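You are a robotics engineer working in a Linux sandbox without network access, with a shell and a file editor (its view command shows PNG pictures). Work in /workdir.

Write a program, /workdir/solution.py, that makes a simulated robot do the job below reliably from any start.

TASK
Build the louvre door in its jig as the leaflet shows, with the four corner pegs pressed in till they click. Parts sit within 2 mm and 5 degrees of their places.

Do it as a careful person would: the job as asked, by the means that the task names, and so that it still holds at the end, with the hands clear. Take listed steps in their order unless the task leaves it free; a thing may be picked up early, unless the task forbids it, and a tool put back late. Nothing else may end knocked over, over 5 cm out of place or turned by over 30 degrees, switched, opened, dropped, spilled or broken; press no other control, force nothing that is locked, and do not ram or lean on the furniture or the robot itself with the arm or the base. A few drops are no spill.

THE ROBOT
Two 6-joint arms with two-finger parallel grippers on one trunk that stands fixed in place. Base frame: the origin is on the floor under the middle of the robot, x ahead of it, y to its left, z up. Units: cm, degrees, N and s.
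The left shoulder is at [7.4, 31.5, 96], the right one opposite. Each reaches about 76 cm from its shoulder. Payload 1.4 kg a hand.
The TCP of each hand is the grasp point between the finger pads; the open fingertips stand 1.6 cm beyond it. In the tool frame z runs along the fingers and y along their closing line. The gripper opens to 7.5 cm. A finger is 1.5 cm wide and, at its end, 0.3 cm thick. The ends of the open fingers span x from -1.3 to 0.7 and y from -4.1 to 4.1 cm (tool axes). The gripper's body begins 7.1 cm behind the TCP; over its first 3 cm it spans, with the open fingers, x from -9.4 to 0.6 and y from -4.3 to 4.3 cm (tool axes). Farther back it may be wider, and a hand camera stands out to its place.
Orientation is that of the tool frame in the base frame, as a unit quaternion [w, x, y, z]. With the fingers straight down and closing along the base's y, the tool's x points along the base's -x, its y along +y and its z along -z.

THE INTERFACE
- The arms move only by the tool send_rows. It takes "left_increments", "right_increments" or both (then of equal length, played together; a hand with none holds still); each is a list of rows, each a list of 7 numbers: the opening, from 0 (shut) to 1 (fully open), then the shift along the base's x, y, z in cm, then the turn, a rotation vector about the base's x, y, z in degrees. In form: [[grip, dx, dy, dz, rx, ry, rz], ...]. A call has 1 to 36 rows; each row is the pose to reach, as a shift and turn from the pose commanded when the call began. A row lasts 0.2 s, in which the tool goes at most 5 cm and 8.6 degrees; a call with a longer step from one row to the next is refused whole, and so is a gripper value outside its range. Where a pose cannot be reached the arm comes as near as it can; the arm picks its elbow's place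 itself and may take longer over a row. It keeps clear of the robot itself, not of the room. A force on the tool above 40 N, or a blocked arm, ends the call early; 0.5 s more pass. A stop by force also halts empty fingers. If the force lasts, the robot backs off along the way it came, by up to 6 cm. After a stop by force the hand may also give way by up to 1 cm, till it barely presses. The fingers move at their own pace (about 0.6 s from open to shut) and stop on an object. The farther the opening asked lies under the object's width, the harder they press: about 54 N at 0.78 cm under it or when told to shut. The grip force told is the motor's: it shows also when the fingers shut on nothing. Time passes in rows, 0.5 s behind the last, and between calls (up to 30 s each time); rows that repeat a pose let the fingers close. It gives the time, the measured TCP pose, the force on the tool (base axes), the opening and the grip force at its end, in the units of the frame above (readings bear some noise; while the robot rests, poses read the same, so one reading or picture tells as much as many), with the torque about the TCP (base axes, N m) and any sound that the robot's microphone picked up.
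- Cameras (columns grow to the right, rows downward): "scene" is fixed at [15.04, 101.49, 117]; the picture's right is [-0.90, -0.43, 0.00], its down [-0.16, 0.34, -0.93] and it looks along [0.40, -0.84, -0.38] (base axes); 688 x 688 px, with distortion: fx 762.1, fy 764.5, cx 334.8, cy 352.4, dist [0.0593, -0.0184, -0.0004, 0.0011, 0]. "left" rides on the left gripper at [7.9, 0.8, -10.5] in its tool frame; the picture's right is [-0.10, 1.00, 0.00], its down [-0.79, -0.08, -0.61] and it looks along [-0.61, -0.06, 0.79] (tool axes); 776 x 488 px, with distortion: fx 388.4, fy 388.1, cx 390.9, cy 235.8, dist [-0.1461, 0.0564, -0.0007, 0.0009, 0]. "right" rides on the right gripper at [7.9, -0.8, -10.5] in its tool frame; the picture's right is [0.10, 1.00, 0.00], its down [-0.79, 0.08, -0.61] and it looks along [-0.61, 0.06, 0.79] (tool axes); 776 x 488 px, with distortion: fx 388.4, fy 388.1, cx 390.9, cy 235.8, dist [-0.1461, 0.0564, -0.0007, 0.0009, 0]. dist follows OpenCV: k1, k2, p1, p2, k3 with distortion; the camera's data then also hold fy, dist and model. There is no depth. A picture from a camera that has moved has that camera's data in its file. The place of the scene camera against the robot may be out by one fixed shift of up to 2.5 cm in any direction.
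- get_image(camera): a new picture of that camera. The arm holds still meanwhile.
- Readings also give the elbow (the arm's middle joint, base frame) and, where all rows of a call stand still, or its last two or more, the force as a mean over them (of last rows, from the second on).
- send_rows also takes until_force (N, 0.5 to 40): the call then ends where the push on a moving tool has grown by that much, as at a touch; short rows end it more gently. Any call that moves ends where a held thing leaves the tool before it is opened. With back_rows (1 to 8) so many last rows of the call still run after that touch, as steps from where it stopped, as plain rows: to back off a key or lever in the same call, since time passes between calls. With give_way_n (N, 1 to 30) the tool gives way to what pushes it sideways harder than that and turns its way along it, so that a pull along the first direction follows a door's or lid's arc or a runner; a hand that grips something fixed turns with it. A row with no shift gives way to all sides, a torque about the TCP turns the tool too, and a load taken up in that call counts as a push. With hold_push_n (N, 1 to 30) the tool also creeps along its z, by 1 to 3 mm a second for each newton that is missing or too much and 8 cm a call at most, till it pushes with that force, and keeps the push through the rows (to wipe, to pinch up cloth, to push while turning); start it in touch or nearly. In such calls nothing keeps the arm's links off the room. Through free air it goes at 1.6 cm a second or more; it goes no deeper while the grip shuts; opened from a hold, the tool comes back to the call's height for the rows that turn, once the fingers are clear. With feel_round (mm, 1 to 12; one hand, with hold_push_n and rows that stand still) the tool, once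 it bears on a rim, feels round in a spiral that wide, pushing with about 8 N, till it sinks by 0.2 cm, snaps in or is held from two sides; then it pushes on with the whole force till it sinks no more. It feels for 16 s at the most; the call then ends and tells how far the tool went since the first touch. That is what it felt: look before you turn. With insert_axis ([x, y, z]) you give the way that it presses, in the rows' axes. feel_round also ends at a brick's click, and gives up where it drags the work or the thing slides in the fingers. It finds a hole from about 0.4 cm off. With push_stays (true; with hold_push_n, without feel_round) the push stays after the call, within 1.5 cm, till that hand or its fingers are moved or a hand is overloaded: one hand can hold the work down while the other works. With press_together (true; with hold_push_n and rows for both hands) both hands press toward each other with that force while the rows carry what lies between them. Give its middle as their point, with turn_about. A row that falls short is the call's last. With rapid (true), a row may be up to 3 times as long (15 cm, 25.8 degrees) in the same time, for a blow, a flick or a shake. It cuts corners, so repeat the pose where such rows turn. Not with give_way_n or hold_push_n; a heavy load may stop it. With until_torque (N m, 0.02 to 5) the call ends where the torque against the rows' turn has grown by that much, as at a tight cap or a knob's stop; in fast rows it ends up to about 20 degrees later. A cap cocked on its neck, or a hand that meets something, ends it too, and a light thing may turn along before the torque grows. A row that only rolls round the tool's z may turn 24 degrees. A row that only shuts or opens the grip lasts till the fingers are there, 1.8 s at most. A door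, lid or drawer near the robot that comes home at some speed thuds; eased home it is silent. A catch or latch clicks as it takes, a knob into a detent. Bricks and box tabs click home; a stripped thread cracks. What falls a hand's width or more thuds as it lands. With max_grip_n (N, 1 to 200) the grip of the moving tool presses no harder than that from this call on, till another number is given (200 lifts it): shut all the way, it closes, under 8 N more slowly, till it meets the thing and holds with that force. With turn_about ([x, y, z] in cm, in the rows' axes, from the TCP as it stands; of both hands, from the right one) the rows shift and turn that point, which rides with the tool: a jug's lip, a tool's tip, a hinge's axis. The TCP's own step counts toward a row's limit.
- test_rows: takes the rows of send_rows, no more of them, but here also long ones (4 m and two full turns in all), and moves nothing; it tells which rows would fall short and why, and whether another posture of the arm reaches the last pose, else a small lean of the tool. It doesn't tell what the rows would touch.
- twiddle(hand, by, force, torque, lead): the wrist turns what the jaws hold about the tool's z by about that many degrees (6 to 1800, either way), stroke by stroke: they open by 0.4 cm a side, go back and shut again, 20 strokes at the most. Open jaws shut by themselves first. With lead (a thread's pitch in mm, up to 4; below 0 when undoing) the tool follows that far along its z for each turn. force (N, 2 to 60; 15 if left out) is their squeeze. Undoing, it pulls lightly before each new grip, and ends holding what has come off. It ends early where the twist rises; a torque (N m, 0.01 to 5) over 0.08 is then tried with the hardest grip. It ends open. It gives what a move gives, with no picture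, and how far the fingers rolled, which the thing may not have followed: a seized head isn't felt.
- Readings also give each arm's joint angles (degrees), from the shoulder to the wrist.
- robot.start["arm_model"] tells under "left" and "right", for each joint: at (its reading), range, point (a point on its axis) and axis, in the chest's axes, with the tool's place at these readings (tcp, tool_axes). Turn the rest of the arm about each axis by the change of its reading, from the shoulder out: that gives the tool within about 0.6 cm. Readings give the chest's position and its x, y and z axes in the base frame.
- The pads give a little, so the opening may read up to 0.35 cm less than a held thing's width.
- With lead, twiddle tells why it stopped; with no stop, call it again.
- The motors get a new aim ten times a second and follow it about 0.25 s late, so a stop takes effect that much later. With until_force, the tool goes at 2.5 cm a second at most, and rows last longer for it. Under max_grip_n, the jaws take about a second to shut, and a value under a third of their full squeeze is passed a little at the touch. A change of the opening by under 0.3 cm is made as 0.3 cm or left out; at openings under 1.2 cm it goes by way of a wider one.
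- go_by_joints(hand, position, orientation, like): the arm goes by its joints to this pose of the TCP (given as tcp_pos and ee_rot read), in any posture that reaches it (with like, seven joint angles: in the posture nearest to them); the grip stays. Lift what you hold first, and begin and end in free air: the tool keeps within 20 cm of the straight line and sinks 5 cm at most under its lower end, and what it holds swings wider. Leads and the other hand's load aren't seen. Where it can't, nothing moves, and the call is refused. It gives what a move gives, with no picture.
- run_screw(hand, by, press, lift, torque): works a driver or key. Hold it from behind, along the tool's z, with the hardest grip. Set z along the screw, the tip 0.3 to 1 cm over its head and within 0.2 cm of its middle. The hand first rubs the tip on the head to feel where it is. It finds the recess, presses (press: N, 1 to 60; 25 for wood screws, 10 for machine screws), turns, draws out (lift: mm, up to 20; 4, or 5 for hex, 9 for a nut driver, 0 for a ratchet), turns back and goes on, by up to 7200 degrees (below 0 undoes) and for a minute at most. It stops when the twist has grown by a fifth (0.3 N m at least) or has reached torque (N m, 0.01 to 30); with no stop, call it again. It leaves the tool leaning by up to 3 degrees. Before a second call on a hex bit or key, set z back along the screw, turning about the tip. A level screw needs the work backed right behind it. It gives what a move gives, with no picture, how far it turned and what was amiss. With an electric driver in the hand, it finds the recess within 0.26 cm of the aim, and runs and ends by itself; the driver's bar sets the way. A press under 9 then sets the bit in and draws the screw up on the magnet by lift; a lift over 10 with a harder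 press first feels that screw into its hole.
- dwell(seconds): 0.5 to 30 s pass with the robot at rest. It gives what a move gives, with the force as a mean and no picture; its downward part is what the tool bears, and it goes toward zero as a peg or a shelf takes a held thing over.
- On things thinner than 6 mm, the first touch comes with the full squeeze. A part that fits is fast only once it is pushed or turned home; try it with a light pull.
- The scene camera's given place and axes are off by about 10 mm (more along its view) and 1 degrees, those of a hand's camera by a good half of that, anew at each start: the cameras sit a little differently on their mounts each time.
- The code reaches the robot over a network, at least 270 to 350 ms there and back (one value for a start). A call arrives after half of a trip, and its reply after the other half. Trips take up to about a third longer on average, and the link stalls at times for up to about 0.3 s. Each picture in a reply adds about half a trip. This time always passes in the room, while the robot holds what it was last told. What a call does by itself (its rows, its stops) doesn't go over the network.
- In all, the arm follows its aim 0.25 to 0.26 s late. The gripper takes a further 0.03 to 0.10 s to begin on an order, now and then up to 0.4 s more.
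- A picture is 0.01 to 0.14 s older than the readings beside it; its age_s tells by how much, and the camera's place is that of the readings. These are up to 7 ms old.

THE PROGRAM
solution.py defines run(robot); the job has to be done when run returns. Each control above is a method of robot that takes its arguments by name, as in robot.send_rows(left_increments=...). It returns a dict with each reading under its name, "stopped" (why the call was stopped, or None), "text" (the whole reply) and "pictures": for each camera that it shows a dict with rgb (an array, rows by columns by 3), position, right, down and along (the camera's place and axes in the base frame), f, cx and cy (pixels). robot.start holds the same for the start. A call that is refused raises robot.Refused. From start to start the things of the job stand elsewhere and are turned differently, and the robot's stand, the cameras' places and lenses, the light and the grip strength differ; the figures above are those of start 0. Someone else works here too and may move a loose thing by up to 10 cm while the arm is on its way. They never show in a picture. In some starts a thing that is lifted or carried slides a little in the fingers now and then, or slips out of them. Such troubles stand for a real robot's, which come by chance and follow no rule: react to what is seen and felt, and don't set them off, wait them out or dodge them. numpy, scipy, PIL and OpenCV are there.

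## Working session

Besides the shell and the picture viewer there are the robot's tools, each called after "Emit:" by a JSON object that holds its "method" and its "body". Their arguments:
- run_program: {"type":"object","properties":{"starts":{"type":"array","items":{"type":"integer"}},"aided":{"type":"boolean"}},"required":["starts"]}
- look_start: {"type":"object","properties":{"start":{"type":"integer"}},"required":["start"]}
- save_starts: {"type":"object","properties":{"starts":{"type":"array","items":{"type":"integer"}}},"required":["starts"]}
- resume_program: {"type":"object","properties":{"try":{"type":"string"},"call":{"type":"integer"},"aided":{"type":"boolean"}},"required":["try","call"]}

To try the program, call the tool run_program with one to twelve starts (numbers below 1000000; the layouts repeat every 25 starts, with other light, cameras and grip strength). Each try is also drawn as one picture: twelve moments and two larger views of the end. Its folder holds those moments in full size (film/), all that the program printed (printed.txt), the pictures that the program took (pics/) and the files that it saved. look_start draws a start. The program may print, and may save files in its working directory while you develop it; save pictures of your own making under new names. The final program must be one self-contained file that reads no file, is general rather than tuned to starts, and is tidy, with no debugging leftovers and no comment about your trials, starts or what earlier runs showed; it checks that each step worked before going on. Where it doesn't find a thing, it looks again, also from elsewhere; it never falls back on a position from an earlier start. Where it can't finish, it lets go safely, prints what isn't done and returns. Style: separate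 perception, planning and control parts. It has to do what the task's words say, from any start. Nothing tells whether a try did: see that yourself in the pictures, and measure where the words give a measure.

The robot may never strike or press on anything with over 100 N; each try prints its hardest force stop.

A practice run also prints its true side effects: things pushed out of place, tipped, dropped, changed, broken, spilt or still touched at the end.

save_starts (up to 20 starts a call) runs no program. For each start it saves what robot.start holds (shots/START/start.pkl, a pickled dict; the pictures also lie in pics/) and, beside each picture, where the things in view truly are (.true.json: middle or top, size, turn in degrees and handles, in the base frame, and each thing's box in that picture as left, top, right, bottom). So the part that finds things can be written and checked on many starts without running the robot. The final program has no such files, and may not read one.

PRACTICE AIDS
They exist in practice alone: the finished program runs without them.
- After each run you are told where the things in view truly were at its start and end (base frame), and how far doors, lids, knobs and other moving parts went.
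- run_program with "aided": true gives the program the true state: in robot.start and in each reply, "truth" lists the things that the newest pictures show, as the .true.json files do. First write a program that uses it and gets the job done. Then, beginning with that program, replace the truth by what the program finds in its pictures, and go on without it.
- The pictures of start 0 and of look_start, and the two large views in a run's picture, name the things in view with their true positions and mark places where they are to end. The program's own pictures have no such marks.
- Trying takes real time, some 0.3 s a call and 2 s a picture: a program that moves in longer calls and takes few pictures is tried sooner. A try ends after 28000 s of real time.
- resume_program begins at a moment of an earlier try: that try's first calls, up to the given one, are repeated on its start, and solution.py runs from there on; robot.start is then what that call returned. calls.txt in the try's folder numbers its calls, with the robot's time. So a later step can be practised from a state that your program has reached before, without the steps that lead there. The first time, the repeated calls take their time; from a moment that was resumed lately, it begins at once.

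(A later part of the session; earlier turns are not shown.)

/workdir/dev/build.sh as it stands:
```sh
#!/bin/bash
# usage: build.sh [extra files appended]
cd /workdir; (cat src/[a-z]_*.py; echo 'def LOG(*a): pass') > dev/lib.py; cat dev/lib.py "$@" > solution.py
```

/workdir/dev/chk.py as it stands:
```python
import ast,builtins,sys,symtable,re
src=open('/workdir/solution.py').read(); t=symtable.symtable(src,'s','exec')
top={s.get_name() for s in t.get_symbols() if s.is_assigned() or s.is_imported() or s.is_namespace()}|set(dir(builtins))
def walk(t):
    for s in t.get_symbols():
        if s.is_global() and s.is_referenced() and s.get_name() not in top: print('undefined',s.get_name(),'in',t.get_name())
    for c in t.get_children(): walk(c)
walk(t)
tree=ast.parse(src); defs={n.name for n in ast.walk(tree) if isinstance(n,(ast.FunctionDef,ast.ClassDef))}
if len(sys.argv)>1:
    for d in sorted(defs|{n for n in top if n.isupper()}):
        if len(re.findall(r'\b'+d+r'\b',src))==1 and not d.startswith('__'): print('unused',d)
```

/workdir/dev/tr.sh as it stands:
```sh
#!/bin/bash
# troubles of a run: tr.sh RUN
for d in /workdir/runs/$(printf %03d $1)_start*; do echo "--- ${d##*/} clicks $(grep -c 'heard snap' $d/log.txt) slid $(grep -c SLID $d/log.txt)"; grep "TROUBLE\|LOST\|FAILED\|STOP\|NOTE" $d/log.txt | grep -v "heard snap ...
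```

```bash
cd /workdir; dev/build.sh dev/hooks.py dev/x8.py; python dev/chk.py; cat dev/x8.py
```

```text
def run(robot):
    robot=Counter(robot); job=Job(robot)
    try: job.look_round(); job.build()
    except Trouble as t: LOG('FAILED',t); print('FAILED',t)
    checkpoint(job); job.finish()
```

Emit:
{"method": "run_program", "body": {"starts": [304,302,310,311,290,291]}}

```text
start 304: the program ran to its end; ended at 1718 s after 950 calls; force stops 0; side effects: none; picture: runs/061_start304/film.png
truly, at the start (base frame, cm): louvre jig middle [47.5, 4.0, 75.8], turned -90.0 degrees; left slotted stile middle [47.5, -15.5, 76.3], turned -90.0 degrees; lapped rail middle [49.6, -27.3, 76.3], turned -180.0 degrees; cover strip middle [46.8, 50.6, 76.0], turned -93.0 degrees; right slotted stile middle [47.5, -21.9, 76.3], turned -90.0 degrees; lapped rail middle [47.5, -34.9, 76.3], turned 0.0 degrees; cover strip middle [46.5, 44.8, 76.0], turned -93.0 degrees; louvre slat middle [31.9, 33.6, 76.4], turned -93.0 degrees; louvre slat middle [35.0, 33.4, 76.4], turned -93.0 degrees; louvre slat middle [38.1, 33.3, 76.4], turned -93.0 degrees; louvre slat middle [41.2, 33.1, 76.4], turned -93.0 degrees; louvre slat middle [44.3, 33.0, 76.4], turned -93.0 degrees; louvre slat middle [47.4, 32.8, 76.4], turned -93.0 degrees; louvre slat middle [50.5, 32.6, 76.4], turned -93.0 degrees; louvre slat middle [53.6, 32.5, 76.4], turned -93.0 degrees; louvre slat middle [56.7, 32.3, 76.4], turned -93.0 degrees
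truly, at the end (base frame, cm): louvre jig middle [40.5, 2.5, 75.8], turned -93.0 degrees; left slotted stile middle [41.1, 12.2, 78.0], turned -93.0 degrees; lapped rail middle [27.9, 3.3, 78.0], turned -93.0 degrees; cover strip middle [40.0, -7.1, 79.4], turned -93.0 degrees; right slotted stile middle [40.0, -7.1, 78.0], turned -93.0 degrees; lapped rail middle [53.2, 1.8, 78.0], turned 87.0 degrees; cover strip middle [41.0, 12.2, 79.4], turned -93.0 degrees; louvre slat middle [31.5, 3.0, 78.2], turned 87.0 degrees; louvre slat middle [49.5, 2.0, 78.2], turned 87.0 degrees; louvre slat middle [47.5, 2.1, 78.2], turned 87.0 degrees; louvre slat middle [45.5, 2.2, 78.2], turned 87.0 degrees; louvre slat middle [43.5, 2.3, 78.2], turned 87.0 degrees; louvre slat middle [41.5, 2.5, 78.2], turned 87.0 degrees; louvre slat middle [39.5, 2.6, 78.2], turned 87.0 degrees; louvre slat middle [37.5, 2.8, 78.2], turned 87.0 degrees; louvre slat middle [35.5, 2.8, 78.2], turned -93.0 degrees

start 302: the program ran to its end; ended at 1688 s after 872 calls; force stops 0; side effects: none; picture: runs/061_start302/film.png
truly, at the start (base frame, cm): louvre jig middle [47.5, 14.0, 75.8], turned -90.0 degrees; left slotted stile middle [47.5, -5.5, 76.3], turned -90.0 degrees; lapped rail middle [47.5, -18.5, 76.3], turned 0.0 degrees; cover strip middle [44.8, 59.7, 76.0], turned -85.0 degrees; right slotted stile middle [47.5, -11.9, 76.3], turned -90.0 degrees; lapped rail middle [47.5, -24.9, 76.3], turned 0.0 degrees; cover strip middle [45.4, 54.0, 76.0], turned -85.0 degrees; louvre slat middle [32.6, 40.8, 76.4], turned -85.0 degrees; louvre slat middle [35.7, 41.1, 76.4], turned -85.0 degrees; louvre slat middle [38.8, 41.4, 76.4], turned -85.0 degrees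; louvre slat middle [41.9, 41.7, 76.4], turned -85.0 degrees; louvre slat middle [45.0, 42.0, 76.4], turned -85.0 degrees; louvre slat middle [48.1, 42.3, 76.4], turned -85.0 degrees; louvre slat middle [51.2, 42.6, 76.4], turned -85.0 degrees; louvre slat middle [54.2, 42.8, 76.4], turned -85.0 degrees; louvre slat middle [57.3, 43.1, 76.4], turned -85.0 degrees
truly, at the end (base frame, cm): louvre jig middle [41.7, 15.3, 75.8], turned -86.0 degrees; left slotted stile middle [41.1, 25.0, 78.0], turned -86.0 degrees; lapped rail middle [29.0, 14.5, 78.0], turned 94.0 degrees; cover strip middle [42.4, 5.7, 79.4], turned -86.0 degrees; right slotted stile middle [42.4, 5.7, 78.0], turned -86.0 degrees; lapped rail middle [54.4, 16.2, 78.0], turned -86.0 degrees; cover strip middle [41.0, 25.0, 79.4], turned -86.0 degrees; louvre slat middle [32.7, 14.8, 78.2], turned 94.0 degrees; louvre slat middle [50.7, 15.9, 78.2], turned 94.0 degrees; louvre slat middle [48.7, 15.8, 78.2], turned 94.0 degrees; louvre slat middle [46.7, 15.7, 78.2], turned 94.0 degrees; louvre slat middle [44.7, 15.6, 78.2], turned 94.0 degrees; louvre slat middle [42.7, 15.4, 78.2], turned 94.0 degrees; louvre slat middle [40.7, 15.2, 78.2], turned 94.0 degrees; louvre slat middle [38.7, 15.1, 78.2], turned 94.0 degrees; louvre slat middle [36.7, 15.0, 78.2], turned -86.0 degrees

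start 310: the program ran to its end; ended at 1588 s after 828 calls; force stops 0; side effects: none; picture: runs/061_start310/film.png
truly, at the start (base frame, cm): louvre jig middle [37.5, 9.0, 75.8], turned -90.0 degrees; left slotted stile middle [37.5, -10.5, 76.3], turned -90.0 degrees; lapped rail middle [37.5, -23.5, 76.3], turned 0.0 degrees; cover strip middle [37.0, 54.0, 76.0], turned -90.0 degrees; right slotted stile middle [34.2, -16.2, 76.3], turned 93.0 degrees; lapped rail middle [37.5, -29.9, 76.3], turned 0.0 degrees; cover strip middle [37.0, 48.2, 76.0], turned -90.0 degrees; louvre slat middle [23.0, 36.3, 76.4], turned -90.0 degrees; louvre slat middle [26.1, 36.3, 76.4], turned -90.0 degrees; louvre slat middle [29.2, 36.3, 76.4], turned -90.0 degrees; louvre slat middle [32.3, 36.3, 76.4], turned -90.0 degrees; louvre slat middle [35.4, 36.3, 76.4], turned -90.0 degrees; louvre slat middle [38.5, 36.3, 76.4], turned -90.0 degrees; louvre slat middle [41.6, 36.3, 76.4], turned -90.0 degrees; louvre slat middle [44.7, 36.3, 76.4], turned -90.0 degrees; louvre slat middle [47.8, 36.3, 76.4], turned -90.0 degrees
truly, at the end (base frame, cm): louvre jig middle [37.5, 9.0, 75.8], turned -90.0 degrees; left slotted stile middle [37.5, 18.7, 78.0], turned -90.0 degrees; lapped rail middle [24.8, 9.0, 78.0], turned 90.0 degrees; cover strip middle [37.5, -0.6, 79.4], turned -90.0 degrees; right slotted stile middle [37.5, -0.7, 78.0], turned -90.0 degrees; lapped rail middle [50.2, 9.0, 78.0], turned -90.0 degrees; cover strip middle [37.5, 18.7, 79.4], turned -90.0 degrees; louvre slat middle [28.5, 9.1, 78.2], turned 90.0 degrees; louvre slat middle [46.5, 9.1, 78.2], turned 90.0 degrees; louvre slat middle [44.5, 9.1, 78.2], turned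 90.0 degrees; louvre slat middle [42.5, 9.1, 78.2], turned 90.0 degrees; louvre slat middle [40.5, 9.1, 78.2], turned 90.0 degrees; louvre slat middle [38.5, 9.1, 78.2], turned 90.0 degrees; louvre slat middle [36.5, 9.1, 78.2], turned 90.0 degrees; louvre slat middle [34.5, 9.1, 78.2], turned 90.0 degrees; louvre slat middle [32.5, 9.1, 78.2], turned 90.0 degrees

start 311: the program ran to its end; ended at 1509 s after 808 calls; force stops 0; side effects: none; picture: runs/061_start311/film.png
truly, at the start (base frame, cm): louvre jig middle [42.5, 14.0, 75.8], turned -90.0 degrees; left slotted stile middle [43.6, -5.1, 76.3], turned -91.0 degrees; lapped rail middle [43.3, -18.1, 76.3], turned -1.0 degrees; cover strip middle [40.3, 59.6, 75.6], turned 72.0 degrees; right slotted stile middle [43.4, -11.5, 76.3], turned -91.0 degrees; lapped rail middle [45.1, -24.7, 76.3], turned -5.0 degrees; cover strip middle [40.7, 50.6, 76.0], turned -90.0 degrees; louvre slat middle [26.8, 38.8, 76.4], turned -90.0 degrees; louvre slat middle [29.9, 38.8, 76.4], turned -90.0 degrees; louvre slat middle [33.0, 38.7, 76.4], turned -90.0 degrees; louvre slat middle [36.1, 38.7, 76.4], turned -90.0 degrees; louvre slat middle [39.2, 38.7, 76.4], turned -90.0 degrees; louvre slat middle [42.3, 38.7, 76.4], turned -90.0 degrees; louvre slat middle [45.4, 38.7, 76.4], turned -90.0 degrees; louvre slat middle [48.5, 38.7, 76.4], turned -90.0 degrees; louvre slat middle [51.6, 38.7, 76.4], turned -90.0 degrees
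truly, at the end (base frame, cm): louvre jig middle [40.5, 14.5, 75.8], turned -88.0 degrees; left slotted stile middle [40.2, 24.3, 78.0], turned -88.0 degrees; lapped rail middle [53.3, 15.0, 78.0], turned -88.0 degrees; cover strip middle [40.9, 4.9, 79.4], turned 92.0 degrees; right slotted stile middle [40.9, 4.9, 78.0], turned -88.0 degrees; lapped rail middle [27.9, 14.1, 78.0], turned 92.0 degrees; cover strip middle [40.2, 24.3, 79.4], turned -88.0 degrees; louvre slat middle [31.6, 14.3, 78.2], turned 92.0 degrees; louvre slat middle [49.5, 14.9, 78.2], turned 92.0 degrees; louvre slat middle [47.5, 14.8, 78.2], turned 92.0 degrees; louvre slat middle [45.5, 14.8, 78.2], turned 92.0 degrees; louvre slat middle [43.5, 14.7, 78.2], turned 92.0 degrees; louvre slat middle [41.6, 14.6, 78.2], turned 92.0 degrees; louvre slat middle [39.6, 14.6, 78.2], turned 92.0 degrees; louvre slat middle [37.6, 14.5, 78.2], turned 92.0 degrees; louvre slat middle [35.6, 14.4, 78.2], turned 92.0 degrees

start 290: the program ran to its end; ended at 1489 s after 836 calls; force stops 0; side effects: none; picture: runs/061_start290/film.png
truly, at the start (base frame, cm): louvre jig middle [47.5, -1.0, 75.8], turned -90.0 degrees; left slotted stile middle [48.3, -22.4, 76.3], turned -92.0 degrees; lapped rail middle [44.3, -34.6, 76.3], turned 175.0 degrees; cover strip middle [48.6, 44.5, 76.0], turned -93.0 degrees; right slotted stile middle [48.1, -28.8, 76.3], turned -92.0 degrees; lapped rail middle [47.8, -41.8, 76.3], turned -2.0 degrees; cover strip middle [48.3, 38.7, 76.0], turned -93.0 degrees; louvre slat middle [33.8, 27.5, 76.4], turned -93.0 degrees; louvre slat middle [36.9, 27.3, 76.4], turned -93.0 degrees; louvre slat middle [40.0, 27.2, 76.4], turned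 -93.0 degrees; louvre slat middle [43.1, 27.0, 76.4], turned -93.0 degrees; louvre slat middle [46.2, 26.9, 76.4], turned -93.0 degrees; louvre slat middle [49.3, 26.8, 76.4], turned -93.0 degrees; louvre slat middle [52.4, 26.6, 76.4], turned -93.0 degrees; louvre slat middle [55.5, 26.5, 76.4], turned -93.0 degrees; louvre slat middle [58.6, 26.3, 76.4], turned -93.0 degrees
truly, at the end (base frame, cm): louvre jig middle [39.8, 0.4, 75.8], turned -86.0 degrees; left slotted stile middle [39.2, 10.2, 78.0], turned -86.0 degrees; lapped rail middle [52.5, 1.3, 78.0], turned 94.0 degrees; cover strip middle [40.4, -9.2, 79.4], turned -86.0 degrees; right slotted stile middle [40.5, -9.2, 78.0], turned -86.0 degrees; lapped rail middle [27.2, -0.3, 78.0], turned 94.0 degrees; cover strip middle [39.2, 10.2, 79.4], turned -86.0 degrees; louvre slat middle [30.8, -0.1, 78.2], turned -86.0 degrees; louvre slat middle [48.8, 1.0, 78.2], turned -86.0 degrees; louvre slat middle [46.8, 0.9, 78.2], turned -86.0 degrees; louvre slat middle [44.8, 0.8, 78.2], turned -86.0 degrees; louvre slat middle [42.8, 0.6, 78.2], turned -86.0 degrees; louvre slat middle [40.8, 0.5, 78.2], turned -86.0 degrees; louvre slat middle [38.8, 0.5, 78.2], turned -86.0 degrees; louvre slat middle [36.8, 0.3, 78.2], turned -86.0 degrees; louvre slat middle [34.8, 0.1, 78.2], turned -86.0 degrees

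start 291: the program ran to its end; ended at 1532 s after 812 calls; force stops 0; side effects: none; picture: runs/061_start291/film.png
truly, at the start (base frame, cm): louvre jig middle [37.5, 14.0, 75.8], turned -90.0 degrees; left slotted stile middle [34.9, -5.3, 76.3], turned -89.0 degrees; lapped rail middle [35.0, -18.3, 76.3], turned 1.0 degrees; cover strip middle [37.0, 59.7, 76.0], turned -94.0 degrees; right slotted stile middle [34.9, -11.7, 76.3], turned -89.0 degrees; lapped rail middle [44.1, -23.7, 76.3], turned -178.0 degrees; cover strip middle [36.6, 53.9, 76.0], turned -94.0 degrees; louvre slat middle [21.8, 43.0, 76.4], turned -94.0 degrees; louvre slat middle [24.9, 42.8, 76.4], turned -94.0 degrees; louvre slat middle [28.0, 42.6, 76.4], turned -94.0 degrees; louvre slat middle [31.1, 42.4, 76.4], turned -94.0 degrees; louvre slat middle [34.1, 42.1, 76.4], turned -94.0 degrees; louvre slat middle [37.2, 41.9, 76.4], turned -94.0 degrees; louvre slat middle [40.3, 41.7, 76.4], turned -94.0 degrees; louvre slat middle [43.4, 41.5, 76.4], turned -94.0 degrees; louvre slat middle [46.5, 41.2, 76.4], turned -94.0 degrees
truly, at the end (base frame, cm): louvre jig middle [41.4, 13.6, 75.8], turned -90.0 degrees; left slotted stile middle [41.4, 23.3, 78.0], turned -90.0 degrees; lapped rail middle [54.1, 13.7, 78.0], turned -90.0 degrees; cover strip middle [41.5, 3.9, 79.4], turned -90.0 degrees; right slotted stile middle [41.5, 3.9, 78.0], turned -90.0 degrees; lapped rail middle [28.7, 13.6, 78.0], turned -90.0 degrees; cover strip middle [41.4, 23.3, 79.4], turned -90.0 degrees; louvre slat middle [34.4, 13.6, 78.2], turned 90.0 degrees; louvre slat middle [32.4, 13.6, 78.2], turned 90.0 degrees; louvre slat middle [50.4, 13.6, 78.2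], turned 90.0 degrees; louvre slat middle [48.4, 13.6, 78.2], turned 90.0 degrees; louvre slat middle [46.4, 13.6, 78.2], turned 90.0 degrees; louvre slat middle [44.4, 13.6, 78.2], turned 90.0 degrees; louvre slat middle [42.4, 13.6, 78.2], turned 90.0 degrees; louvre slat middle [40.4, 13.6, 78.2], turned 90.0 degrees; louvre slat middle [38.4, 13.6, 78.2], turned 90.0 degrees
```

```bash
cd /workdir; dev/tr.sh 61; grep -n "secure" -A14 runs/061_start304/log.txt | cut -c1-200 | head -40
```

```text
--- 061_start290 clicks 4 slid 1
[73] NOTE 73 left hand out of reach, approached as far as the arm can row 2 (row 2: the arm would meet the rob
[76] NOTE 76 left hand out of reach, approached as far as the arm can row 6 (row 6: the arm would meet the rob
[92] TROUBLE the jig had to be found anew
[128] TROUBLE the jig had to be found anew
[155] TROUBLE the left stile does not sit right
--- 061_start291 clicks 4 slid 0
--- 061_start302 clicks 4 slid 0
[69] NOTE 69 left hand out of reach, approached as far as the arm can row 3 (row 3: the arm would meet the rob
[187] STOP 187 stopped in row 4 (right hand): the held thing left the tool; the commanded pose is now the meas
[187] LOST a rail was lost [ 47.62 -17.25 80.79]
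--- 061_start304 clicks 4 slid 0
[842] TROUBLE the right cover strip does not go in
[906] TROUBLE the right cover strip does not go in
--- 061_start310 clicks 4 slid 0
--- 061_start311 clicks 4 slid 1
[68] NOTE 68 left hand out of reach, approached as far as the arm can row 1 (row 1: the arm would meet the rob
37:[70] == secure (np.float64(7.6498899042819115), np.int64(0), array([ 0.49, -0.03,  1.59]), array([ 0.,  1., -0.]), array([ 43.19, -47.47,  74.49]))
38-[72]       either 19 0.50 20 0.53 gain 2 [-0.02  0.29  0.17 -0.02  2.53 -1.22]
39-[72]     part v33 19 0.5 [ 0.03  0.16 -0.17  0.17 -0.32  0.09]
40-[74]     at grip [-0.09  0.13 -0.05 -0.21 -0.27 -0.24]
41-[80]       either 18 0.75 19 0.79 gain 2 [-0.01  0.04  0.19  0.23  0.45  0.26]
42-[80]     held v35 n=18 s=0.75 [ 0.   -0.1   0.11 -0.01  0.16  0.1 ] 
43-[87]     laid v36 (36, 0.95, array([-0.36,  0.34,  0.04,  0.05,  0.29, -0.17]))
44-[87]   found peg [ 43.05 -47.74  74.49] yaw 119 tilt 30 share 0.92
45-[87] CHECKPOINT
46-[87]    jig [47.98  2.95] -1.3 miss 7.4
47-[89]     door v37 n=109 s=0.73 [ 0.14 -0.03  0.08 -0.08  0.04 -0.19]
48-[96]    haul 0.0 [0. 0. 0.] [0. 0. 0.] [-0.8, -0.3, 0.9]
49-[97]    haul 0.2 [-1.51 -0.24 -0.1 ] [-1.01 -0.16 -0.06] [6.2, 2.1, -2.6]
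50-[98]    haul 0.3 [-3.18 -0.45 -0.12] [-1.11 -0.14 -0.02] [5.0, -2.1, -1.7]
51-[99]    haul 0.3 [-4.94 -0.76 -0.2 ] [-1.18 -0.21 -0.05] [8.1, 0.7, -1.1]
```

```bash
cd /workdir; cat dev/lg.sh; dev/lg.sh 61 304 770 950 "either|door v" | cut -c1-170 | head -120
```

```text
#!/bin/bash
# brief log: lg.sh RUN START [from call] [to call] [extra pattern to hide]
awk -v a=${3:-0} -v b=${4:-99999} '{n=substr($1,2)+0; if(n>=a&&n<=b) print}' /workdir/runs/$(printf %03d $1)_start$2/log.txt | grep -v "${5:-station\|above\|at grip\|door v\|CHECK\|held v\|found slat\|found cover\|found rail\|stile \[}" | sed 's/np.float64//g; s/array//g; s/  */ /g' | cut -c1-170
[775] door v175 n=823 s=0.74 [0.02 0.02 0.08 0.31 0.11 0.1 ]
[775] in seat [(89, 0.93), (88, 0.92)]
[775] RESULT left cover strip v175 (89, 0.93, ([-0.05, 0.03, 0.06, 0.02, 0. , -0.04]), (0.06))
[775] CHECKPOINT
[775] == right cover strip left cost 0.7 to seat [48.29 49.93 76.74] roll 0 held [-4.2 -0. 1.84] [ 1. -0. -0.09]
[777] either 80 0.94 80 0.94 gain 0 [ 0.27 0.05 0.01 -0.6 0.03 -0.08]
[777] part v176 80 0.94 [ 0.27 0.05 0. -0.55 0.04 -0.07]
[780] at grip [-0.02 0.09 -0.01 0.06 -0.17 0.02]
[786] either 41 0.89 40 0.85 gain -2 [ 0. 0.02 -0.23 -0.18 -0.67 -0.26]
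[786] held v178 n=41 s=0.89 [-0. 0.01 -0.11 -0.1 -0.11 -0.15] 
[786] door v178 n=544 s=0.83 [ 0.08 -0.04 0.01 -0.05 -0.16 0.15]
[791] above [ 0.06 0. 1.9 -18.1 0.09 0.02]
[792] station [ 0.08 -0.02 0.84 -18.21 -0.14 0.02]
[793] station [ 0.13 0.4 0.81 -18.98 -0.51 -0.03]
[794] station [ 0.31 0.49 0.98 -9.53 -0.63 0.03]
[795] station [ 0.35 0.25 0.94 -0.37 -0.65 -0.17]
[796] station [ 0.34 0.17 0.9 -0.37 -0.65 -0.17]
[797] strained v179 n=592 s=0.86 [-0.08 -0.14 -0.04 -0.12 0.16 -0.25]
[797] DEPTH right cover strip 1.09 1.09
[802] either 44 0.90 43 0.83 gain -3 [-0.02 0.02 -0.22 -0.17 -0.96 0.03]
[802] held v181 n=44 s=0.90 [-0.03 0.01 -0.12 -0.12 -0.39 0.07] 
[802] door v181 n=572 s=0.83 [ 0.03 -0.07 0.05 -0.14 -0.21 0.02]
[807] above [ 0.14 0.12 1.64 -17.84 0.22 -0.3 ]
[808] station [ 0.38 -0. 0.79 -18.18 -0.13 -0.09]
[809] station [ 0.51 0.49 0.86 -19.32 -0.28 0.06]
[810] station [ 0.52 0.49 0.82 -9.64 -0.49 0.06]
[811] station [ 0.51 0.24 0.76 -0.6 -0.4 -0.12]
[812] station [ 0.5 0.2 0.76 -0.6 -0.4 -0.12]
[813] strained v182 n=583 s=0.85 [-0.09 -0.11 -0.03 -0.25 0.06 -0.31]
[813] DEPTH right cover strip 0.92 0.89
[818] either 45 0.88 45 0.88 gain 0 [ 0.01 0. -0.07 -0.23 -0.7 -0.04]
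[818] held v184 n=45 s=0.88 [-0. -0. -0.04 -0.11 -0.3 0.01] 
[818] door v184 n=587 s=0.85 [ 0.02 -0.02 0.06 -0.05 -0.17 0.05]
[823] above [ -0.28 0.11 1.83 -18.07 -0.05 -0.01]
[824] station [ -0.27 0.11 0.77 -18.29 -0.16 -0.02]
[825] station [ 0.04 0.55 0.79 -18.74 -0.41 0.17]
[826] station [-0.04 0.76 0.77 -9.52 -0.41 0.27]
[827] station [-0.13 0.33 0.73 -0.01 -0.41 -0.31]
[828] station [-0.14 0.28 0.7 -0.12 -0.3 -0.32]
[829] strained v185 n=609 s=0.86 [-0.12 -0.19 -0.06 -0.11 0.11 -0.21]
[829] DEPTH right cover strip 0.85 0.91
[834] either 48 0.91 47 0.90 gain -1 [ 0.01 -0.01 -0.01 -0.2 -0.44 0.04]
[834] held v187 n=48 s=0.91 [-0. -0. -0.01 -0.09 -0.21 0.07] 
[842] laid v188 (53, 0.98, ([ 0.1 , 0.02, -0.02, -0.08, 0.09, -0.1 ]))
[842] found cover strip [47.93 49.88 76.75] yaw 175 tilt 5 share 0.98
[842] TROUBLE the right cover strip does not go in
[842] == right cover strip left cost 0.7 to seat [47.93 49.88 76.75] roll 0 held [-4.2 0. 1.84] [ 1. -0. -0.09]
[844] either 83 0.98 83 0.98 gain 0 [-0.04 -0.07 -0.04 -0.24 0.01 0. ]
[844] part v189 83 0.98 [-0.03 -0.07 -0.03 -0.24 -0.01 0. ]
[848] at grip [-0.02 0.02 0.07 -0.04 -0.22 -0.32]
[854] either 45 0.87 46 0.88 gain 2 [-0.11 0.02 -0.01 -0.21 0.27 -0.14]
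[854] held v191 n=45 s=0.87 [-0.1 0.02 -0.01 -0.11 0.08 -0.13] 
[854] door v191 n=556 s=0.84 [ 0.04 -0.06 0.03 -0.09 -0.13 0.02]
[859] above [ 0.01 -0.02 1.94 -18.12 -0.05 -0.05]
[860] station [ -0.07 -0.05 0.8 -18.34 -0.39 -0.17]
[861] station [ 0.08 0.33 0.82 -19.36 -0.54 -0.12]
[862] station [ 0.08 0.34 0.9 -9.8 -0.52 -0.07]
[863] station [ 0.1 0.11 0.81 -1.1 -0.43 -0.32]
[864] station [ 0.1 0.08 0.77 -1.1 -0.43 -0.32]
[865] strained v192 n=592 s=0.85 [-0.12 -0.21 -0.04 0.04 0.13 -0.18]
[865] DEPTH right cover strip 0.95 1.0
[870] either 46 0.87 46 0.87 gain 0 [-0.02 -0.01 -0.07 -0.2 -0.48 0.16]
[870] held v194 n=46 s=0.87 [-0.02 -0.01 -0.04 -0.1 -0.24 0.17] 
[870] door v194 n=583 s=0.85 [-0.02 -0.01 0.02 -0.05 -0.15 0. ]
[875] above [ 0.29 0.21 1.63 -17.7 -0.38 0.28]
[876] station [ 0.34 0.16 0.83 -18.04 -0.61 0.14]
[877] station [ 0.43 0.52 0.87 -19.17 -0.42 0.06]
[878] station [ 0.48 0.56 0.79 -10.05 -0.31 0.11]
[879] station [ 0.53 0.26 0.81 -0.56 -0.54 -0.18]
[880] station [ 0.52 0.23 0.77 -0.56 -0.54 -0.18]
[881] strained v195 n=542 s=0.82 [-0.12 -0.21 -0.05 -0.07 0.09 -0.24]
[881] DEPTH right cover strip 0.92 0.96
[886] either 48 0.92 52 0.84 gain 0 [ 0.02 -0.02 -0. -0.39 -0.63 0.08]
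[886] held v197 n=48 s=0.92 [ 0. -0.01 -0.01 -0.13 -0.41 0.06] 
[886] door v197 n=570 s=0.83 [-0. -0. -0. -0.05 -0.08 0.02]
[887] above [ -0.33 0.09 1.91 -18.03 -0.26 0.11]
[888] station [ -0.28 0.03 0.86 -18.03 -0.37 0.11]
[889] station [ -0.11 0.51 0.88 -19.27 -0.64 0.14]
[890] station [ -0.15 0.44 0.88 -10.05 -0.75 0.11]
[891] station [-0.13 0.22 0.84 -0.68 -0.54 0.06]
[892] station [-0.12 0.12 0.77 -0.79 -0.54 0.05]
[893] strained v198 n=580 s=0.82 [-0.12 -0.19 -0.03 -0.03 0.11 -0.23]
[893] DEPTH right cover strip 0.98 1.0
[898] either 51 0.93 54 0.95 gain 4 [ 0. -0.01 -0.09 -0.18 -2.01 0.07]
[898] held v200 n=51 s=0.93 [-0.03 -0.01 -0.05 -0.08 -1.12 0.18] 
[906] laid v201 (53, 0.98, ([ 0.13, -0.08, -0.01, -0.08, 0.12, 0.17]))
[906] found cover strip [47.86 50.03 76.71] yaw 176 tilt 4 share 0.98
[906] TROUBLE the right cover strip does not go in
[906] == right cover strip left cost 0.7 to seat [47.86 50.03 76.71] roll 0 held [-4.2 0. 1.84] [ 1. -0. -0.09]
[908] either 83 0.98 84 0.99 gain 2 [ 0. -0.05 -0.02 -0.26 -0.01 -0.05]
[908] part v202 83 0.98 [ 0.01 -0.05 -0.02 -0.25 -0.02 -0.04]
[912] at grip [ 0.01 -0.03 -0.04 0.12 -0.11 -0.1 ]
[918] either 46 0.87 46 0.87 gain 0 [-0.1 0.05 -0.1 -0.16 -0.37 -0.42]
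[918] held v204 n=46 s=0.87 [-0.1 0.04 -0.06 -0.11 -0.17 -0.38] 
[918] door v204 n=549 s=0.83 [ 0. -0. 0.02 -0.14 -0.1 0. ]
[921] above [ -0.1 -0.02 1.8 -17.99 0.18 -0.02]
[922] station [ -0.01 -0.07 0.69 -18.3 -0.29 -0.15]
[923] station [ 0.13 0.33 0.71 -18.86 -0.31 -0.07]
[924] station [ 0.19 0.28 0.79 -9.97 -0.28 -0.28]
[925] station [ 0.24 0.04 0.8 -1.05 -0.72 -0.27]
[926] station [ 0.25 -0.05 0.76 -0.61 -0.59 -0.25]
[927] strained v205 n=585 s=0.83 [-0.14 -0.21 -0.05 -0.07 0.14 -0.28]
[927] DEPTH right cover strip 0.95 1.01
[932] either 46 0.87 43 0.81 gain -5 [ 0. -0.01 -0.1 -0.21 -0.94 0.19]
[932] held v207 n=46 s=0.87 [-0.01 -0.01 -0.05 -0.12 -0.42 0.23] 
[932] door v207 n=583 s=0.84 [ 0. -0.02 0.02 -0.04 -0.14 0. ]
[934] above [ 0.26 0.16 1.78 -17.9 0.01 -0.04]
[935] station [ 0.27 0.14 0.61 -18.24 -0.11 -0.06]
[936] station [ 0.21 0.27 0.59 -19.02 -0.02 -0.23]
[937] station [ 0.16 0.08 0.63 -10.35 0.1 -0.65]
[938] station [ 0.19 -0.09 0.58 -1.11 0. -0.47]
[939] station [ 0.1 -0.2 0.34 -1.12 -0.11 -0.36]
[940] strained v208 n=567 s=0.82 [-0. -0.12 -0.01 -0.04 0.03 -0.13]
[940] DEPTH right cover strip 0.41 0.41
[947] door v210 n=795 s=0.76 [-0.07 -0.05 0.01 0.13 0.01 0.03]
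[947] in seat [(86, 0.9), (86, 0.9)]
[947] RESULT right cover strip v210 (86, 0.9, ([-0.04, -0. , 0.06, 0.02, -0.2 , 0. ]), (0.09))
[949] door v211 n=893 s=0.74 [-0.13 -0.04 0.08 -0.07 -0.01 -0.02]
[949] in seat [(52, 0.75), (53, 0.77)]
[949] review left cover strip v211 (52, 0.75, (0.01))
```

```bash
cd /workdir; dev/lg.sh 61 290 60 190 "either" | cut -c1-190 | head -90
```

```text
[62] haul 0.0 [0. 0. 0.] [0. 0. 0.] [-0.7, 0.7, 0.9]
[63] haul 0.2 [-1.48 0.18 -0.04] [-0.99 0.12 -0.03] [5.6, -0.6, -1.3]
[64] haul 0.3 [-3.2 0.29 -0.11] [-1.15 0.07 -0.05] [7.8, -1.8, -1.9]
[65] haul 0.3 [-4.91 0.56 -0.18] [-1.14 0.18 -0.05] [8.2, -2.1, -1.5]
[66] haul 0.9 [-5.86 1.08 -0.26] [-0.63 0.35 -0.05] [8.7, -1.7, -3.1]
[67] haul 1.6 [-6.63 1.77 -0.35] [-0.51 0.46 -0.06] [10.4, -4.6, -2.4]
[68] haul 2.6 [-6.9 2.28 -0.41] [-0.18 0.34 -0.04] [6.8, -1.9, 2.0]
[69] haul 3.7 [-7.09 2.68 -0.37] [-0.13 0.27 0.02] [6.9, -1.7, 0.6]
[70] haul 4.7 [-7.31 2.84 -0.37] [-0.15 0.1 0. ] [8.4, -3.9, 0.2]
[71] haul 5.7 [-7.64 2.88 -0.31] [-0.22 0.03 0.04] [8.7, -2.4, 0.2]
[72] haul 6.7 [-8.02 2.86 -0.24] [-0.25 -0.01 0.05] [9.9, -3.0, 0.8]
[73] NOTE 73 left hand out of reach, approached as far as the arm can row 2 (row 2: the arm would meet the robot's body; short by 0.4 cm and 0.0 degrees) [23.77, 8.47, 78
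[76] NOTE 76 left hand out of reach, approached as far as the arm can row 6 (row 6: the arm would meet the robot's body; short by 0.5 cm and 1.0 degrees) [18.35, 12.57, 8
[78] find jig [(196, 0.82, [40.4, 1.4]), (51, 0.49, [39.4, 28.3]), (59, 0.34, [52.4, -29.0]), (197, 0.82, [40.4, 1.4])]
[78] == left stile right cost 2.0 to seat [ 49.29 -21.8 76.31] roll 0 held [-2.38 0. 2.37] [-0.94 -0. 0.34]
[81] part v27 76 0.84 [ 0.12 0.06 0.06 -0.07 0. -0. ]
[84] at grip [-0.06 0.12 -0.1 0.03 0.09 -0.11]
[90] held v29 n=70 s=0.90 [ 0.02 0. -0.04 -0.22 -0.13 0.36] 
[90] door v29 n=74 s=0.69 [ 0.06 0.09 0.04 0.03 -0.02 -0.28]
[92] find jig [(60, 0.33, [51.1, -12.4]), (63, 0.3, [30.0, 31.2]), (63, 0.33, [50.2, 29.2]), (143, 0.78, [40.1, 1.5])]
[92] TROUBLE the jig had to be found anew
[96] held v32 n=69 s=0.88 [-0.01 -0. 0.01 -0.19 0.04 -0.01] 
[96] door v32 n=72 s=0.69 [ 0.13 0.22 0.01 0.03 0.07 -0.02]
[101] above [-0.26 -0.51 2.59 -0.11 3.13 -0.26]
[102] station [-0.24 -0.52 1.33 0. 3.01 -0.24]
[103] station [ 0.36 -0.53 1.17 -0.48 3.45 -0.21]
[104] station [ 0.23 -0.49 0.44 -0.2 0.03 -0.06]
[105] station [ 0.04 0.08 0.47 -0.75 -0.41 0.42]
[106] station [ 0.06 0.04 0.19 -0.85 0.17 0.4 ]
[107] station [ 0.12 -0.02 0.32 -0.62 -0.3 0.33]
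[108] strained v33 n=78 s=0.74 [ 0.24 -0.1 0.12 0.01 -0.15 -0.22]
[108] DEPTH left stile 0.37 0.28
[112] door v34 n=140 s=0.66 [-0.06 0.3 0.16 0.52 0.49 0.04]
[112] in seat [(54, 0.71), (83, 0.87)]
[112] RESULT left stile v34 (83, 0.87, ([ 0.49, -0.11, 0.21, -3.5 , 0.6 , -0.16]), (0.48))
[114] door v35 n=198 s=0.66 [ 0.24 0.21 0.23 -0.34 -0.01 -0.35]
[114] in seat [(154, 0.88), (149, 0.86)]
[114] RESULT left stile v35 (154, 0.88, ([ 0.01, -0.08, -0.09, -2.69, 0.27, 0.39]), (0.07))
[114] CHECKPOINT
[114] == right stile right cost 0.4 to seat [ 49.28 -28.17 76.36] roll 0 held [-2.47 0. 1.15] [-1. -0. -0.09]
[116] part v36 108 0.96 [2.93 0.66 0.06 0.28 0.2 0.22]
[120] at grip [ 0. 0.1 -0.02 0.07 0.06 -0.03]
[126] held v38 n=37 s=0.84 [ 0.18 0.01 0.07 0.06 -0.19 -0.02] 
[126] door v38 n=104 s=0.65 [ 0.08 -0.01 0.16 0.33 0.2 -0.37]
[128] find jig [(216, 0.75, [40.4, 1.3]), (109, 0.26, [37.1, 23.0]), (43, 0.16, [47.0, -24.9]), (216, 0.75, [40.4, 1.3])]
[128] TROUBLE the jig had to be found anew
[132] held v41 n=39 s=0.89 [-0.01 -0. 0.01 0.05 -0.1 -0.02] 
[132] door v41 n=111 s=0.66 [0.26 0.1 0.03 0.02 0.44 0.16]
[137] above [-0.22 0.34 2.37 -0.07 3.01 -0.04]
[138] station [-0.44 0.38 1.15 -0.17 3.01 0.07]
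[139] station [-0.1 0.29 1.13 -0.75 4.38 0.09]
[140] station [-0.1 0.41 0.5 0.27 0.49 0.16]
[141] station [-0.18 -0.16 0.35 0.68 -0.56 -0.54]
[142] station [-0.1 -0.07 0.18 1.24 -0.45 -0.55]
[143] station [-0.16 0.12 0.04 1.15 -0.22 -0.09]
[144] strained v42 n=76 s=0.64 [ 0.05 0.08 0.17 -0.03 -0.27 -0. ]
[144] DEPTH right stile 0.16 0.01
[148] door v43 n=231 s=0.80 [-0.17 -0. 0.07 0.59 -0.25 -0.12]
[148] in seat [(99, 0.96), (99, 0.96)]
[148] RESULT right stile v43 (99, 0.96, ([-0.01, 0. , 0.01, 0.05, 0.03, 0.06]), (0.02))
[150] door v44 n=340 s=0.74 [-0. -0.01 0.01 0.15 0.08 -0.14]
[150] in seat [(154, 0.93), (155, 0.93)]
[150] review left stile v44 (154, 0.93, (0.37))
[150] in seat [(114, 0.89), (113, 0.88)]
[150] review right stile v44 (114, 0.89, (0.04))
[153] door v45 n=313 s=0.72 [-0.03 -0.04 0.03 -0.03 -0.24 -0.08]
[153] in seat [(125, 0.92), (126, 0.93)]
[153] RESULT left stile v45 (125, 0.92, ([-0.02, -0.18, 0.21, -4.48, 0.21, 0.48]), (0.42))
[155] door v46 n=324 s=0.65 [ 0.2 -0. 0.04 0.09 -0.29 0.11]
[155] in seat [(148, 0.94), (142, 0.93)]
[155] RESULT left stile v46 (148, 0.94, ([ 0.02, -0.08, 0.14, -4.91, 0.16, 0.34]), (0.34))
[155] found left stile [39.66 10.74 78.14] yaw 5 tilt 5 share 0.00
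[155] TROUBLE the left stile does not sit right
[155] == left stile left cost 0.3 to seat [39.66 10.74 78.14] roll 0 held [-2.47 -0. 1.15] [-1. 0. -0.09]
[157] part v47 92 0.94 [-0.25 -0.02 0.05 -0.1 0.08 0.03]
[160] at grip [-0.01 -0.15 -0.02 0.05 -0.11 -0.15]
[166] held v49 n=35 s=0.90 [ 0.15 0.01 0.12 -0.17 -0.46 0.13] 
[166] door v49 n=133 s=0.88 [-0.24 -0.22 -0.04 0.06 -0.18 -0.07]
[170] above [-0.37 -0.34 2.35 0. 3.33 0.15]
[171] station [-0.4 -0.47 1.22 -0.23 2.99 -0.07]
[172] station [ 0.17 -0.35 1.15 0.1 3.78 -0.2 ]
[173] station [ 0.18 -0.34 0.54 -0.26 0.27 0.02]
[174] station [ 0.09 0.25 0.42 -0.59 -0.73 0.49]
[175] station [ 0.08 0.22 0.06 -1.4 -0.71 0.42]
[176] station [ 0.04 0.02 0.08 -1.29 -0.15 0.07]
[177] strained v50 n=94 s=0.80 [-0.1 0.06 -0.02 -0.06 -0.12 0.08]
[177] DEPTH left stile 0.13 0.13
[181] door v51 n=236 s=0.93 [-0.08 -0.18 0.04 -0.09 -0.17 0.09]
[181] in seat [(89, 0.98), (87, 0.96)]
[181] RESULT left stile v51 (89, 0.98, ([-0.02, -0. , 0.03, -0.54, 0.12, 0.02]), (0.07))
```

```bash
cd /workdir; grep -n "def strip_shape" -A16 src/b_shapes.py; for d in runs/05[3-8]_* runs/06*; do echo -n "$(basename $d): "; grep "DEPTH" $d/log.txt 2>/dev/null | awk '{k=$3" "$4; if($0~/strip/) k=$3"S"; else if($0~/peg/) k="peg"; else if($0~/slat/) k="slat"; else if($0~/rail/) k="rail"; else k="stile"; c[k]++} END{printf "stile %d rail %d peg %d slat %d stripL %d stripR %d\n",c["stile"],c["rail"],c["peg"],c["slat"],c["leftS"],c["rightS"]}'; done
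```

```text
146:def strip_shape():
147-    """The origin is the middle of the board; its upper edges are chamfered, and the dowels point down."""
148-    shape = Shape()
149-    shape.box((-10.8, -1.68, -0.5), (10.8, 1.68, 0.35))
150-    shape.box((-10.65, -1.55, 0.3), (10.65, 1.55, 0.5))
151-    for e in BOTH:
152-        for x, y, z, count in ((10.8, 1.7, -0.5, 14), (10.8, 1.7, 0.35, 14), (10.65, 1.55, 0.5, 7)):
153-            shape.line((-x, e * y, z), (x, e * y, z), count)
154-            shape.line((e * x, -y, z), (e * x, y, z), 9)
155-        for y in (1.7, -1.7):
156-            shape.line((e * 10.8, y, -0.5), (e * 10.8, y, 0.35), 2)
157-        shape.circle((e * 8.0, 0, -1.4), 0.36, 8)
158-        shape.box((e * 8.0 - 0.25, -0.25, -1.4), (e * 8.0 + 0.25, 0.25, -0.5))
159-    return shape
160-
161-
162-def tray_shape():
053_start163: stile 0 rail 0 peg 0 slat 0 stripL 1 stripR 0
054_start163: stile 0 rail 0 peg 0 slat 0 stripL 4 stripR 6
055_start163: stile 0 rail 0 peg 0 slat 0 stripL 1 stripR 0
056_start163: stile 0 rail 0 peg 0 slat 0 stripL 4 stripR 4
057_start226: stile 2 rail 2 peg 4 slat 10 stripL 1 stripR 1
057_start232: stile 2 rail 2 peg 8 slat 10 stripL 1 stripR 1
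057_start242: stile 2 rail 2 peg 4 slat 10 stripL 1 stripR 1
057_start243: stile 2 rail 2 peg 4 slat 10 stripL 3 stripR 3
057_start250: stile 2 rail 2 peg 4 slat 11 stripL 1 stripR 1
058_start238: stile 2 rail 2 peg 4 slat 10 stripL 1 stripR 1
058_start249: stile 2 rail 2 peg 4 slat 10 stripL 1 stripR 1
058_start258: stile 2 rail 2 peg 4 slat 11 stripL 1 stripR 1
058_start263: stile 2 rail 2 peg 4 slat 11 stripL 1 stripR 1
058_start268: stile 2 rail 2 peg 4 slat 10 stripL 1 stripR 1
058_start275: stile 0 rail 0 peg 0 slat 0 stripL 0 stripR 0
060_start279: stile 2 rail 2 peg 3 slat 0 stripL 0 stripR 0
060_start280: stile 2 rail 2 peg 4 slat 10 stripL 1 stripR 1
060_start281: stile 2 rail 2 peg 5 slat 14 stripL 0 stripR 0
060_start284: stile 2 rail 2 peg 4 slat 10 stripL 1 stripR 1
060_start287: stile 2 rail 2 peg 4 slat 10 stripL 1 stripR 1
060_start289: stile 2 rail 3 peg 4 slat 10 stripL 1 stripR 1
061_start290: stile 3 rail 2 peg 4 slat 10 stripL 1 stripR 1
061_start291: stile 2 rail 2 peg 4 slat 10 stripL 1 stripR 1
061_start302: stile 2 rail 2 peg 4 slat 10 stripL 1 stripR 1
061_start304: stile 2 rail 2 peg 4 slat 10 stripL 1 stripR 8
061_start310: stile 2 rail 2 peg 4 slat 10 stripL 1 stripR 1
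061_start311: stile 2 rail 2 peg 4 slat 10 stripL 1 stripR 1
```

```bash
cd /workdir; cat > dev/t93.py <<'E'
import glob,re,numpy as np
np.set_printoptions(precision=2,suppress=True,linewidth=200)
def vec(l): return np.array([float(x) for x in l[l.rindex('[')+1:l.rindex(']')].split()])
for d in sorted(glob.glob('/workdir/runs/05[3-8]_*')+glob.glob('/workdir/runs/06*')):
    try: L=open(d+'/log.txt').read().split('\n')
    except: continue
    for i,l in enumerate(L):
        if 'DEPTH' in l and 'strip' in l:
            try:
                st=[vec(x) for x in L[i-7:i-1] if 'station' in x]; s=vec(L[i-1])
                print(d[-12:],l.split()[2][0],l.split()[-1],'first',st[0][:3],'2nd',st[1][:3],'last',st[-1][:3],'rel',(st[-1]-s)[:3])
            except Exception as e: pass
E
python dev/t93.py
```

```text
057_start226 l 0.36 first [ 0.14 -0.02  1.01] 2nd [-0.01  0.61  0.83] last [-0.06  0.02  0.09] rel [-0.22  0.12  0.36]
057_start226 r 0.43 first [0.   0.14 0.76] 2nd [0.15 0.58 0.62] last [0.4  0.08 0.01] rel [-0.01 -0.02  0.26]
057_start232 l 0.28 first [-0.19 -0.04  0.9 ] 2nd [-0.04  0.58  0.69] last [-0.01  0.02 -0.  ] rel [-0.12  0.16  0.23]
057_start232 r 0.22 first [ 0.11 -0.05  1.05] 2nd [0.18 0.3  1.04] last [-0.09 -0.01  0.05] rel [-0.08  0.15  0.16]
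057_start242 l 0.24 first [0.08 0.08 0.89] 2nd [0.06 0.65 0.81] last [-0.11  0.03 -0.05] rel [-0.17  0.12  0.06]
057_start242 r 0.22 first [0.12 0.1  0.98] 2nd [-0.03  0.57  0.79] last [-0.11  0.02  0.1 ] rel [-0.11  0.06  0.15]
057_start243 l 0.89 first [-0.1  -0.08  0.7 ] 2nd [0.13 0.53 0.76] last [0.04 0.   0.64] rel [0.12 0.03 0.88]
057_start243 l 1.19 first [0.43 0.14 0.93] 2nd [0.4  0.52 0.97] last [0.28 0.06 0.89] rel [ 0.32 -0.01  1.16]
057_start243 l 0.59 first [-0.36 -0.    0.97] 2nd [-0.12  0.72  0.93] last [-0.06  0.08  0.33] rel [-0.03  0.1   0.56]
057_start243 r 1.04 first [0.04 0.02 0.98] 2nd [-0.05  0.41  0.82] last [0.02 0.14 0.84] rel [0.14 0.3  0.85]
057_start243 r 1.07 first [0.36 0.11 0.91] 2nd [0.49 0.25 1.04] last [ 0.44 -0.03  0.85] rel [0.55 0.14 0.92]
057_start243 r 0.18 first [-0.16  0.17  0.69] 2nd [0.   0.34 0.71] last [-0.19 -0.21  0.03] rel [-0.03  0.01  0.05]
057_start250 l 0.12 first [ 0.05 -0.01  0.94] 2nd [0.05 0.65 0.61] last [0.03 0.07 0.01] rel [0.04 0.23 0.18]
057_start250 r 0.05 first [0.14 0.09 0.86] 2nd [0.09 0.43 0.75] last [-0.01 -0.16 -0.05] rel [ 0.05 -0.1   0.04]
058_start238 l 0.21 first [0.06 0.07 0.9 ] 2nd [0.05 0.49 0.64] last [0.02 0.01 0.02] rel [-0.09  0.12  0.18]
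058_start238 r 0.04 first [0.   0.16 0.81] 2nd [0.11 0.38 0.74] last [ 0.01 -0.12 -0.03] rel [ 0.03 -0.02 -0.01]
058_start249 l 0.24 first [ 0.07 -0.07  0.99] 2nd [0.14 0.4  0.97] last [-0.01  0.12  0.08] rel [-0.02  0.28  0.22]
058_start249 r 0.28 first [-0.1   0.14  1.03] 2nd [-0.08  0.52  0.88] last [-0.17 -0.05  0.13] rel [-0.15  0.18  0.27]
058_start258 l 0.21 first [ 0.14 -0.06  0.98] 2nd [0.05 0.55 0.87] last [-0.03  0.1   0.07] rel [-0.05  0.15  0.16]
058_start258 r 0.07 first [-0.06 -0.09  0.83] 2nd [0.05 0.36 0.64] last [ 0.04 -0.17  0.04] rel [ 0.15 -0.03  0.05]
058_start263 l 0.1 first [ 0.03 -0.09  0.85] 2nd [0.05 0.51 0.63] last [-0.05  0.02 -0.06] rel [-0.06  0.09  0.13]
058_start263 r 0.17 first [ 0.02 -0.05  0.75] 2nd [0.06 0.39 0.64] last [-0.   -0.16 -0.  ] rel [ 0.04 -0.02  0.08]
058_start268 l -0.14 first [-0.04 -0.02  0.79] 2nd [0.14 0.61 0.63] last [ 0.08 -0.03 -0.26] rel [ 0.08  0.01 -0.18]
058_start268 r -0.01 first [0.1  0.02 0.79] 2nd [0.08 0.35 0.58] last [-0.04 -0.16 -0.03] rel [0.19 0.03 0.03]
060_start280 l 0.32 first [-0.02 -0.04  0.94] 2nd [0.02 0.49 0.71] last [-0.08 -0.09  0.16] rel [-0.01  0.11  0.36]
060_start280 r 0.15 first [ 0.01 -0.01  0.8 ] 2nd [0.1  0.31 0.68] last [-0.07 -0.16  0.03] rel [-0.08  0.08 -0.01]
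060_start284 l 0.24 first [-0.01  0.11  0.88] 2nd [0.04 0.56 0.73] last [-0.    0.02  0.08] rel [-0.1   0.05  0.21]
060_start284 r 0.16 first [-0.04  0.18  0.78] 2nd [-0.16  0.54  0.5 ] last [-0.03 -0.   -0.01] rel [-0.13  0.17  0.19]
060_start287 l 0.17 first [ 0.05 -0.05  0.98] 2nd [-0.02  0.64  0.75] last [0.02 0.08 0.12] rel [-0.07  0.05  0.17]
060_start287 r 0.18 first [-0.07 -0.05  0.9 ] 2nd [0.05 0.53 0.73] last [-0.05  0.03  0.01] rel [-0.13  0.06  0.05]
060_start289 l 0.19 first [ 0.02 -0.03  0.94] 2nd [0.03 0.51 0.78] last [-0.04 -0.01  0.03] rel [-0.03  0.1   0.16]
060_start289 r 0.13 first [0.11 0.06 0.88] 2nd [0.12 0.4  0.79] last [-0.01 -0.13  0.09] rel [ 0.08 -0.05  0.1 ]
061_start290 l 0.14 first [0.04 0.03 0.91] 2nd [0.07 0.56 0.74] last [-0.06  0.07 -0.09] rel [0.   0.08 0.05]
061_start290 r 0.1 first [-0.05  0.06  0.87] 2nd [0.1  0.45 0.75] last [-0.02 -0.07  0.07] rel [ 0.1  -0.03  0.16]
061_start291 l 0.22 first [-0.08  0.02  0.9 ] 2nd [-0.12  0.59  0.81] last [-0.01  0.09  0.04] rel [-0.06  0.16  0.15]
061_start291 r 0.16 first [0.06 0.02 0.96] 2nd [0.04 0.5  0.67] last [-0.04 -0.01  0.06] rel [-0.08  0.05  0.14]
061_start302 l 0.42 first [ 0.13 -0.11  0.91] 2nd [0.14 0.58 0.59] last [ 0.07 -0.02 -0.02] rel [-0.02  0.06  0.21]
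061_start302 r 0.17 first [ 0.11 -0.07  0.84] 2nd [0.06 0.42 0.75] last [-0.11 -0.13 -0.07] rel [-0.12  0.04  0.07]
061_start304 l 0.23 first [-0.13  0.03  0.85] 2nd [0.05 0.58 0.59] last [-0.01  0.05 -0.  ] rel [-0.05  0.11  0.04]
061_start304 r 1.09 first [ 0.08 -0.02  0.84] 2nd [0.13 0.4  0.81] last [0.34 0.17 0.9 ] rel [0.42 0.31 0.94]
061_start304 r 0.89 first [ 0.38 -0.    0.79] 2nd [0.51 0.49 0.86] last [0.5  0.2  0.76] rel [0.59 0.31 0.79]
061_start304 r 0.91 first [-0.27  0.11  0.77] 2nd [0.04 0.55 0.79] last [-0.14  0.28  0.7 ] rel [-0.02  0.47  0.76]
061_start304 r 1.0 first [-0.07 -0.05  0.8 ] 2nd [0.08 0.33 0.82] last [0.1  0.08 0.77] rel [0.22 0.29 0.81]
061_start304 r 0.96 first [0.34 0.16 0.83] 2nd [0.43 0.52 0.87] last [0.52 0.23 0.77] rel [0.64 0.44 0.82]
061_start304 r 1.0 first [-0.28  0.03  0.86] 2nd [-0.11  0.51  0.88] last [-0.12  0.12  0.77] rel [0.   0.31 0.8 ]
061_start304 r 1.01 first [-0.01 -0.07  0.69] 2nd [0.13 0.33 0.71] last [ 0.25 -0.05  0.76] rel [0.39 0.16 0.81]
061_start304 r 0.41 first [0.27 0.14 0.61] 2nd [0.21 0.27 0.59] last [ 0.1  -0.2   0.34] rel [ 0.1  -0.08  0.35]
061_start310 l 0.16 first [-0.12  0.01  0.88] 2nd [-0.01  0.52  0.66] last [ 0.   -0.04  0.05] rel [-0.08  0.14  0.16]
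061_start310 r 0.14 first [0.04 0.1  0.82] 2nd [0.1  0.41 0.64] last [-0.02 -0.08  0.09] rel [0.02 0.11 0.15]
061_start311 l 0.15 first [ 0.06 -0.04  0.92] 2nd [-0.02  0.54  0.6 ] last [-0.02 -0.02 -0.  ] rel [-0.05  0.15  0.11]
061_start311 r 0.24 first [-0.01  0.03  0.82] 2nd [-0.08  0.4   0.66] last [-0.16 -0.14 -0.  ] rel [-0.08 -0.47  0.04]
```

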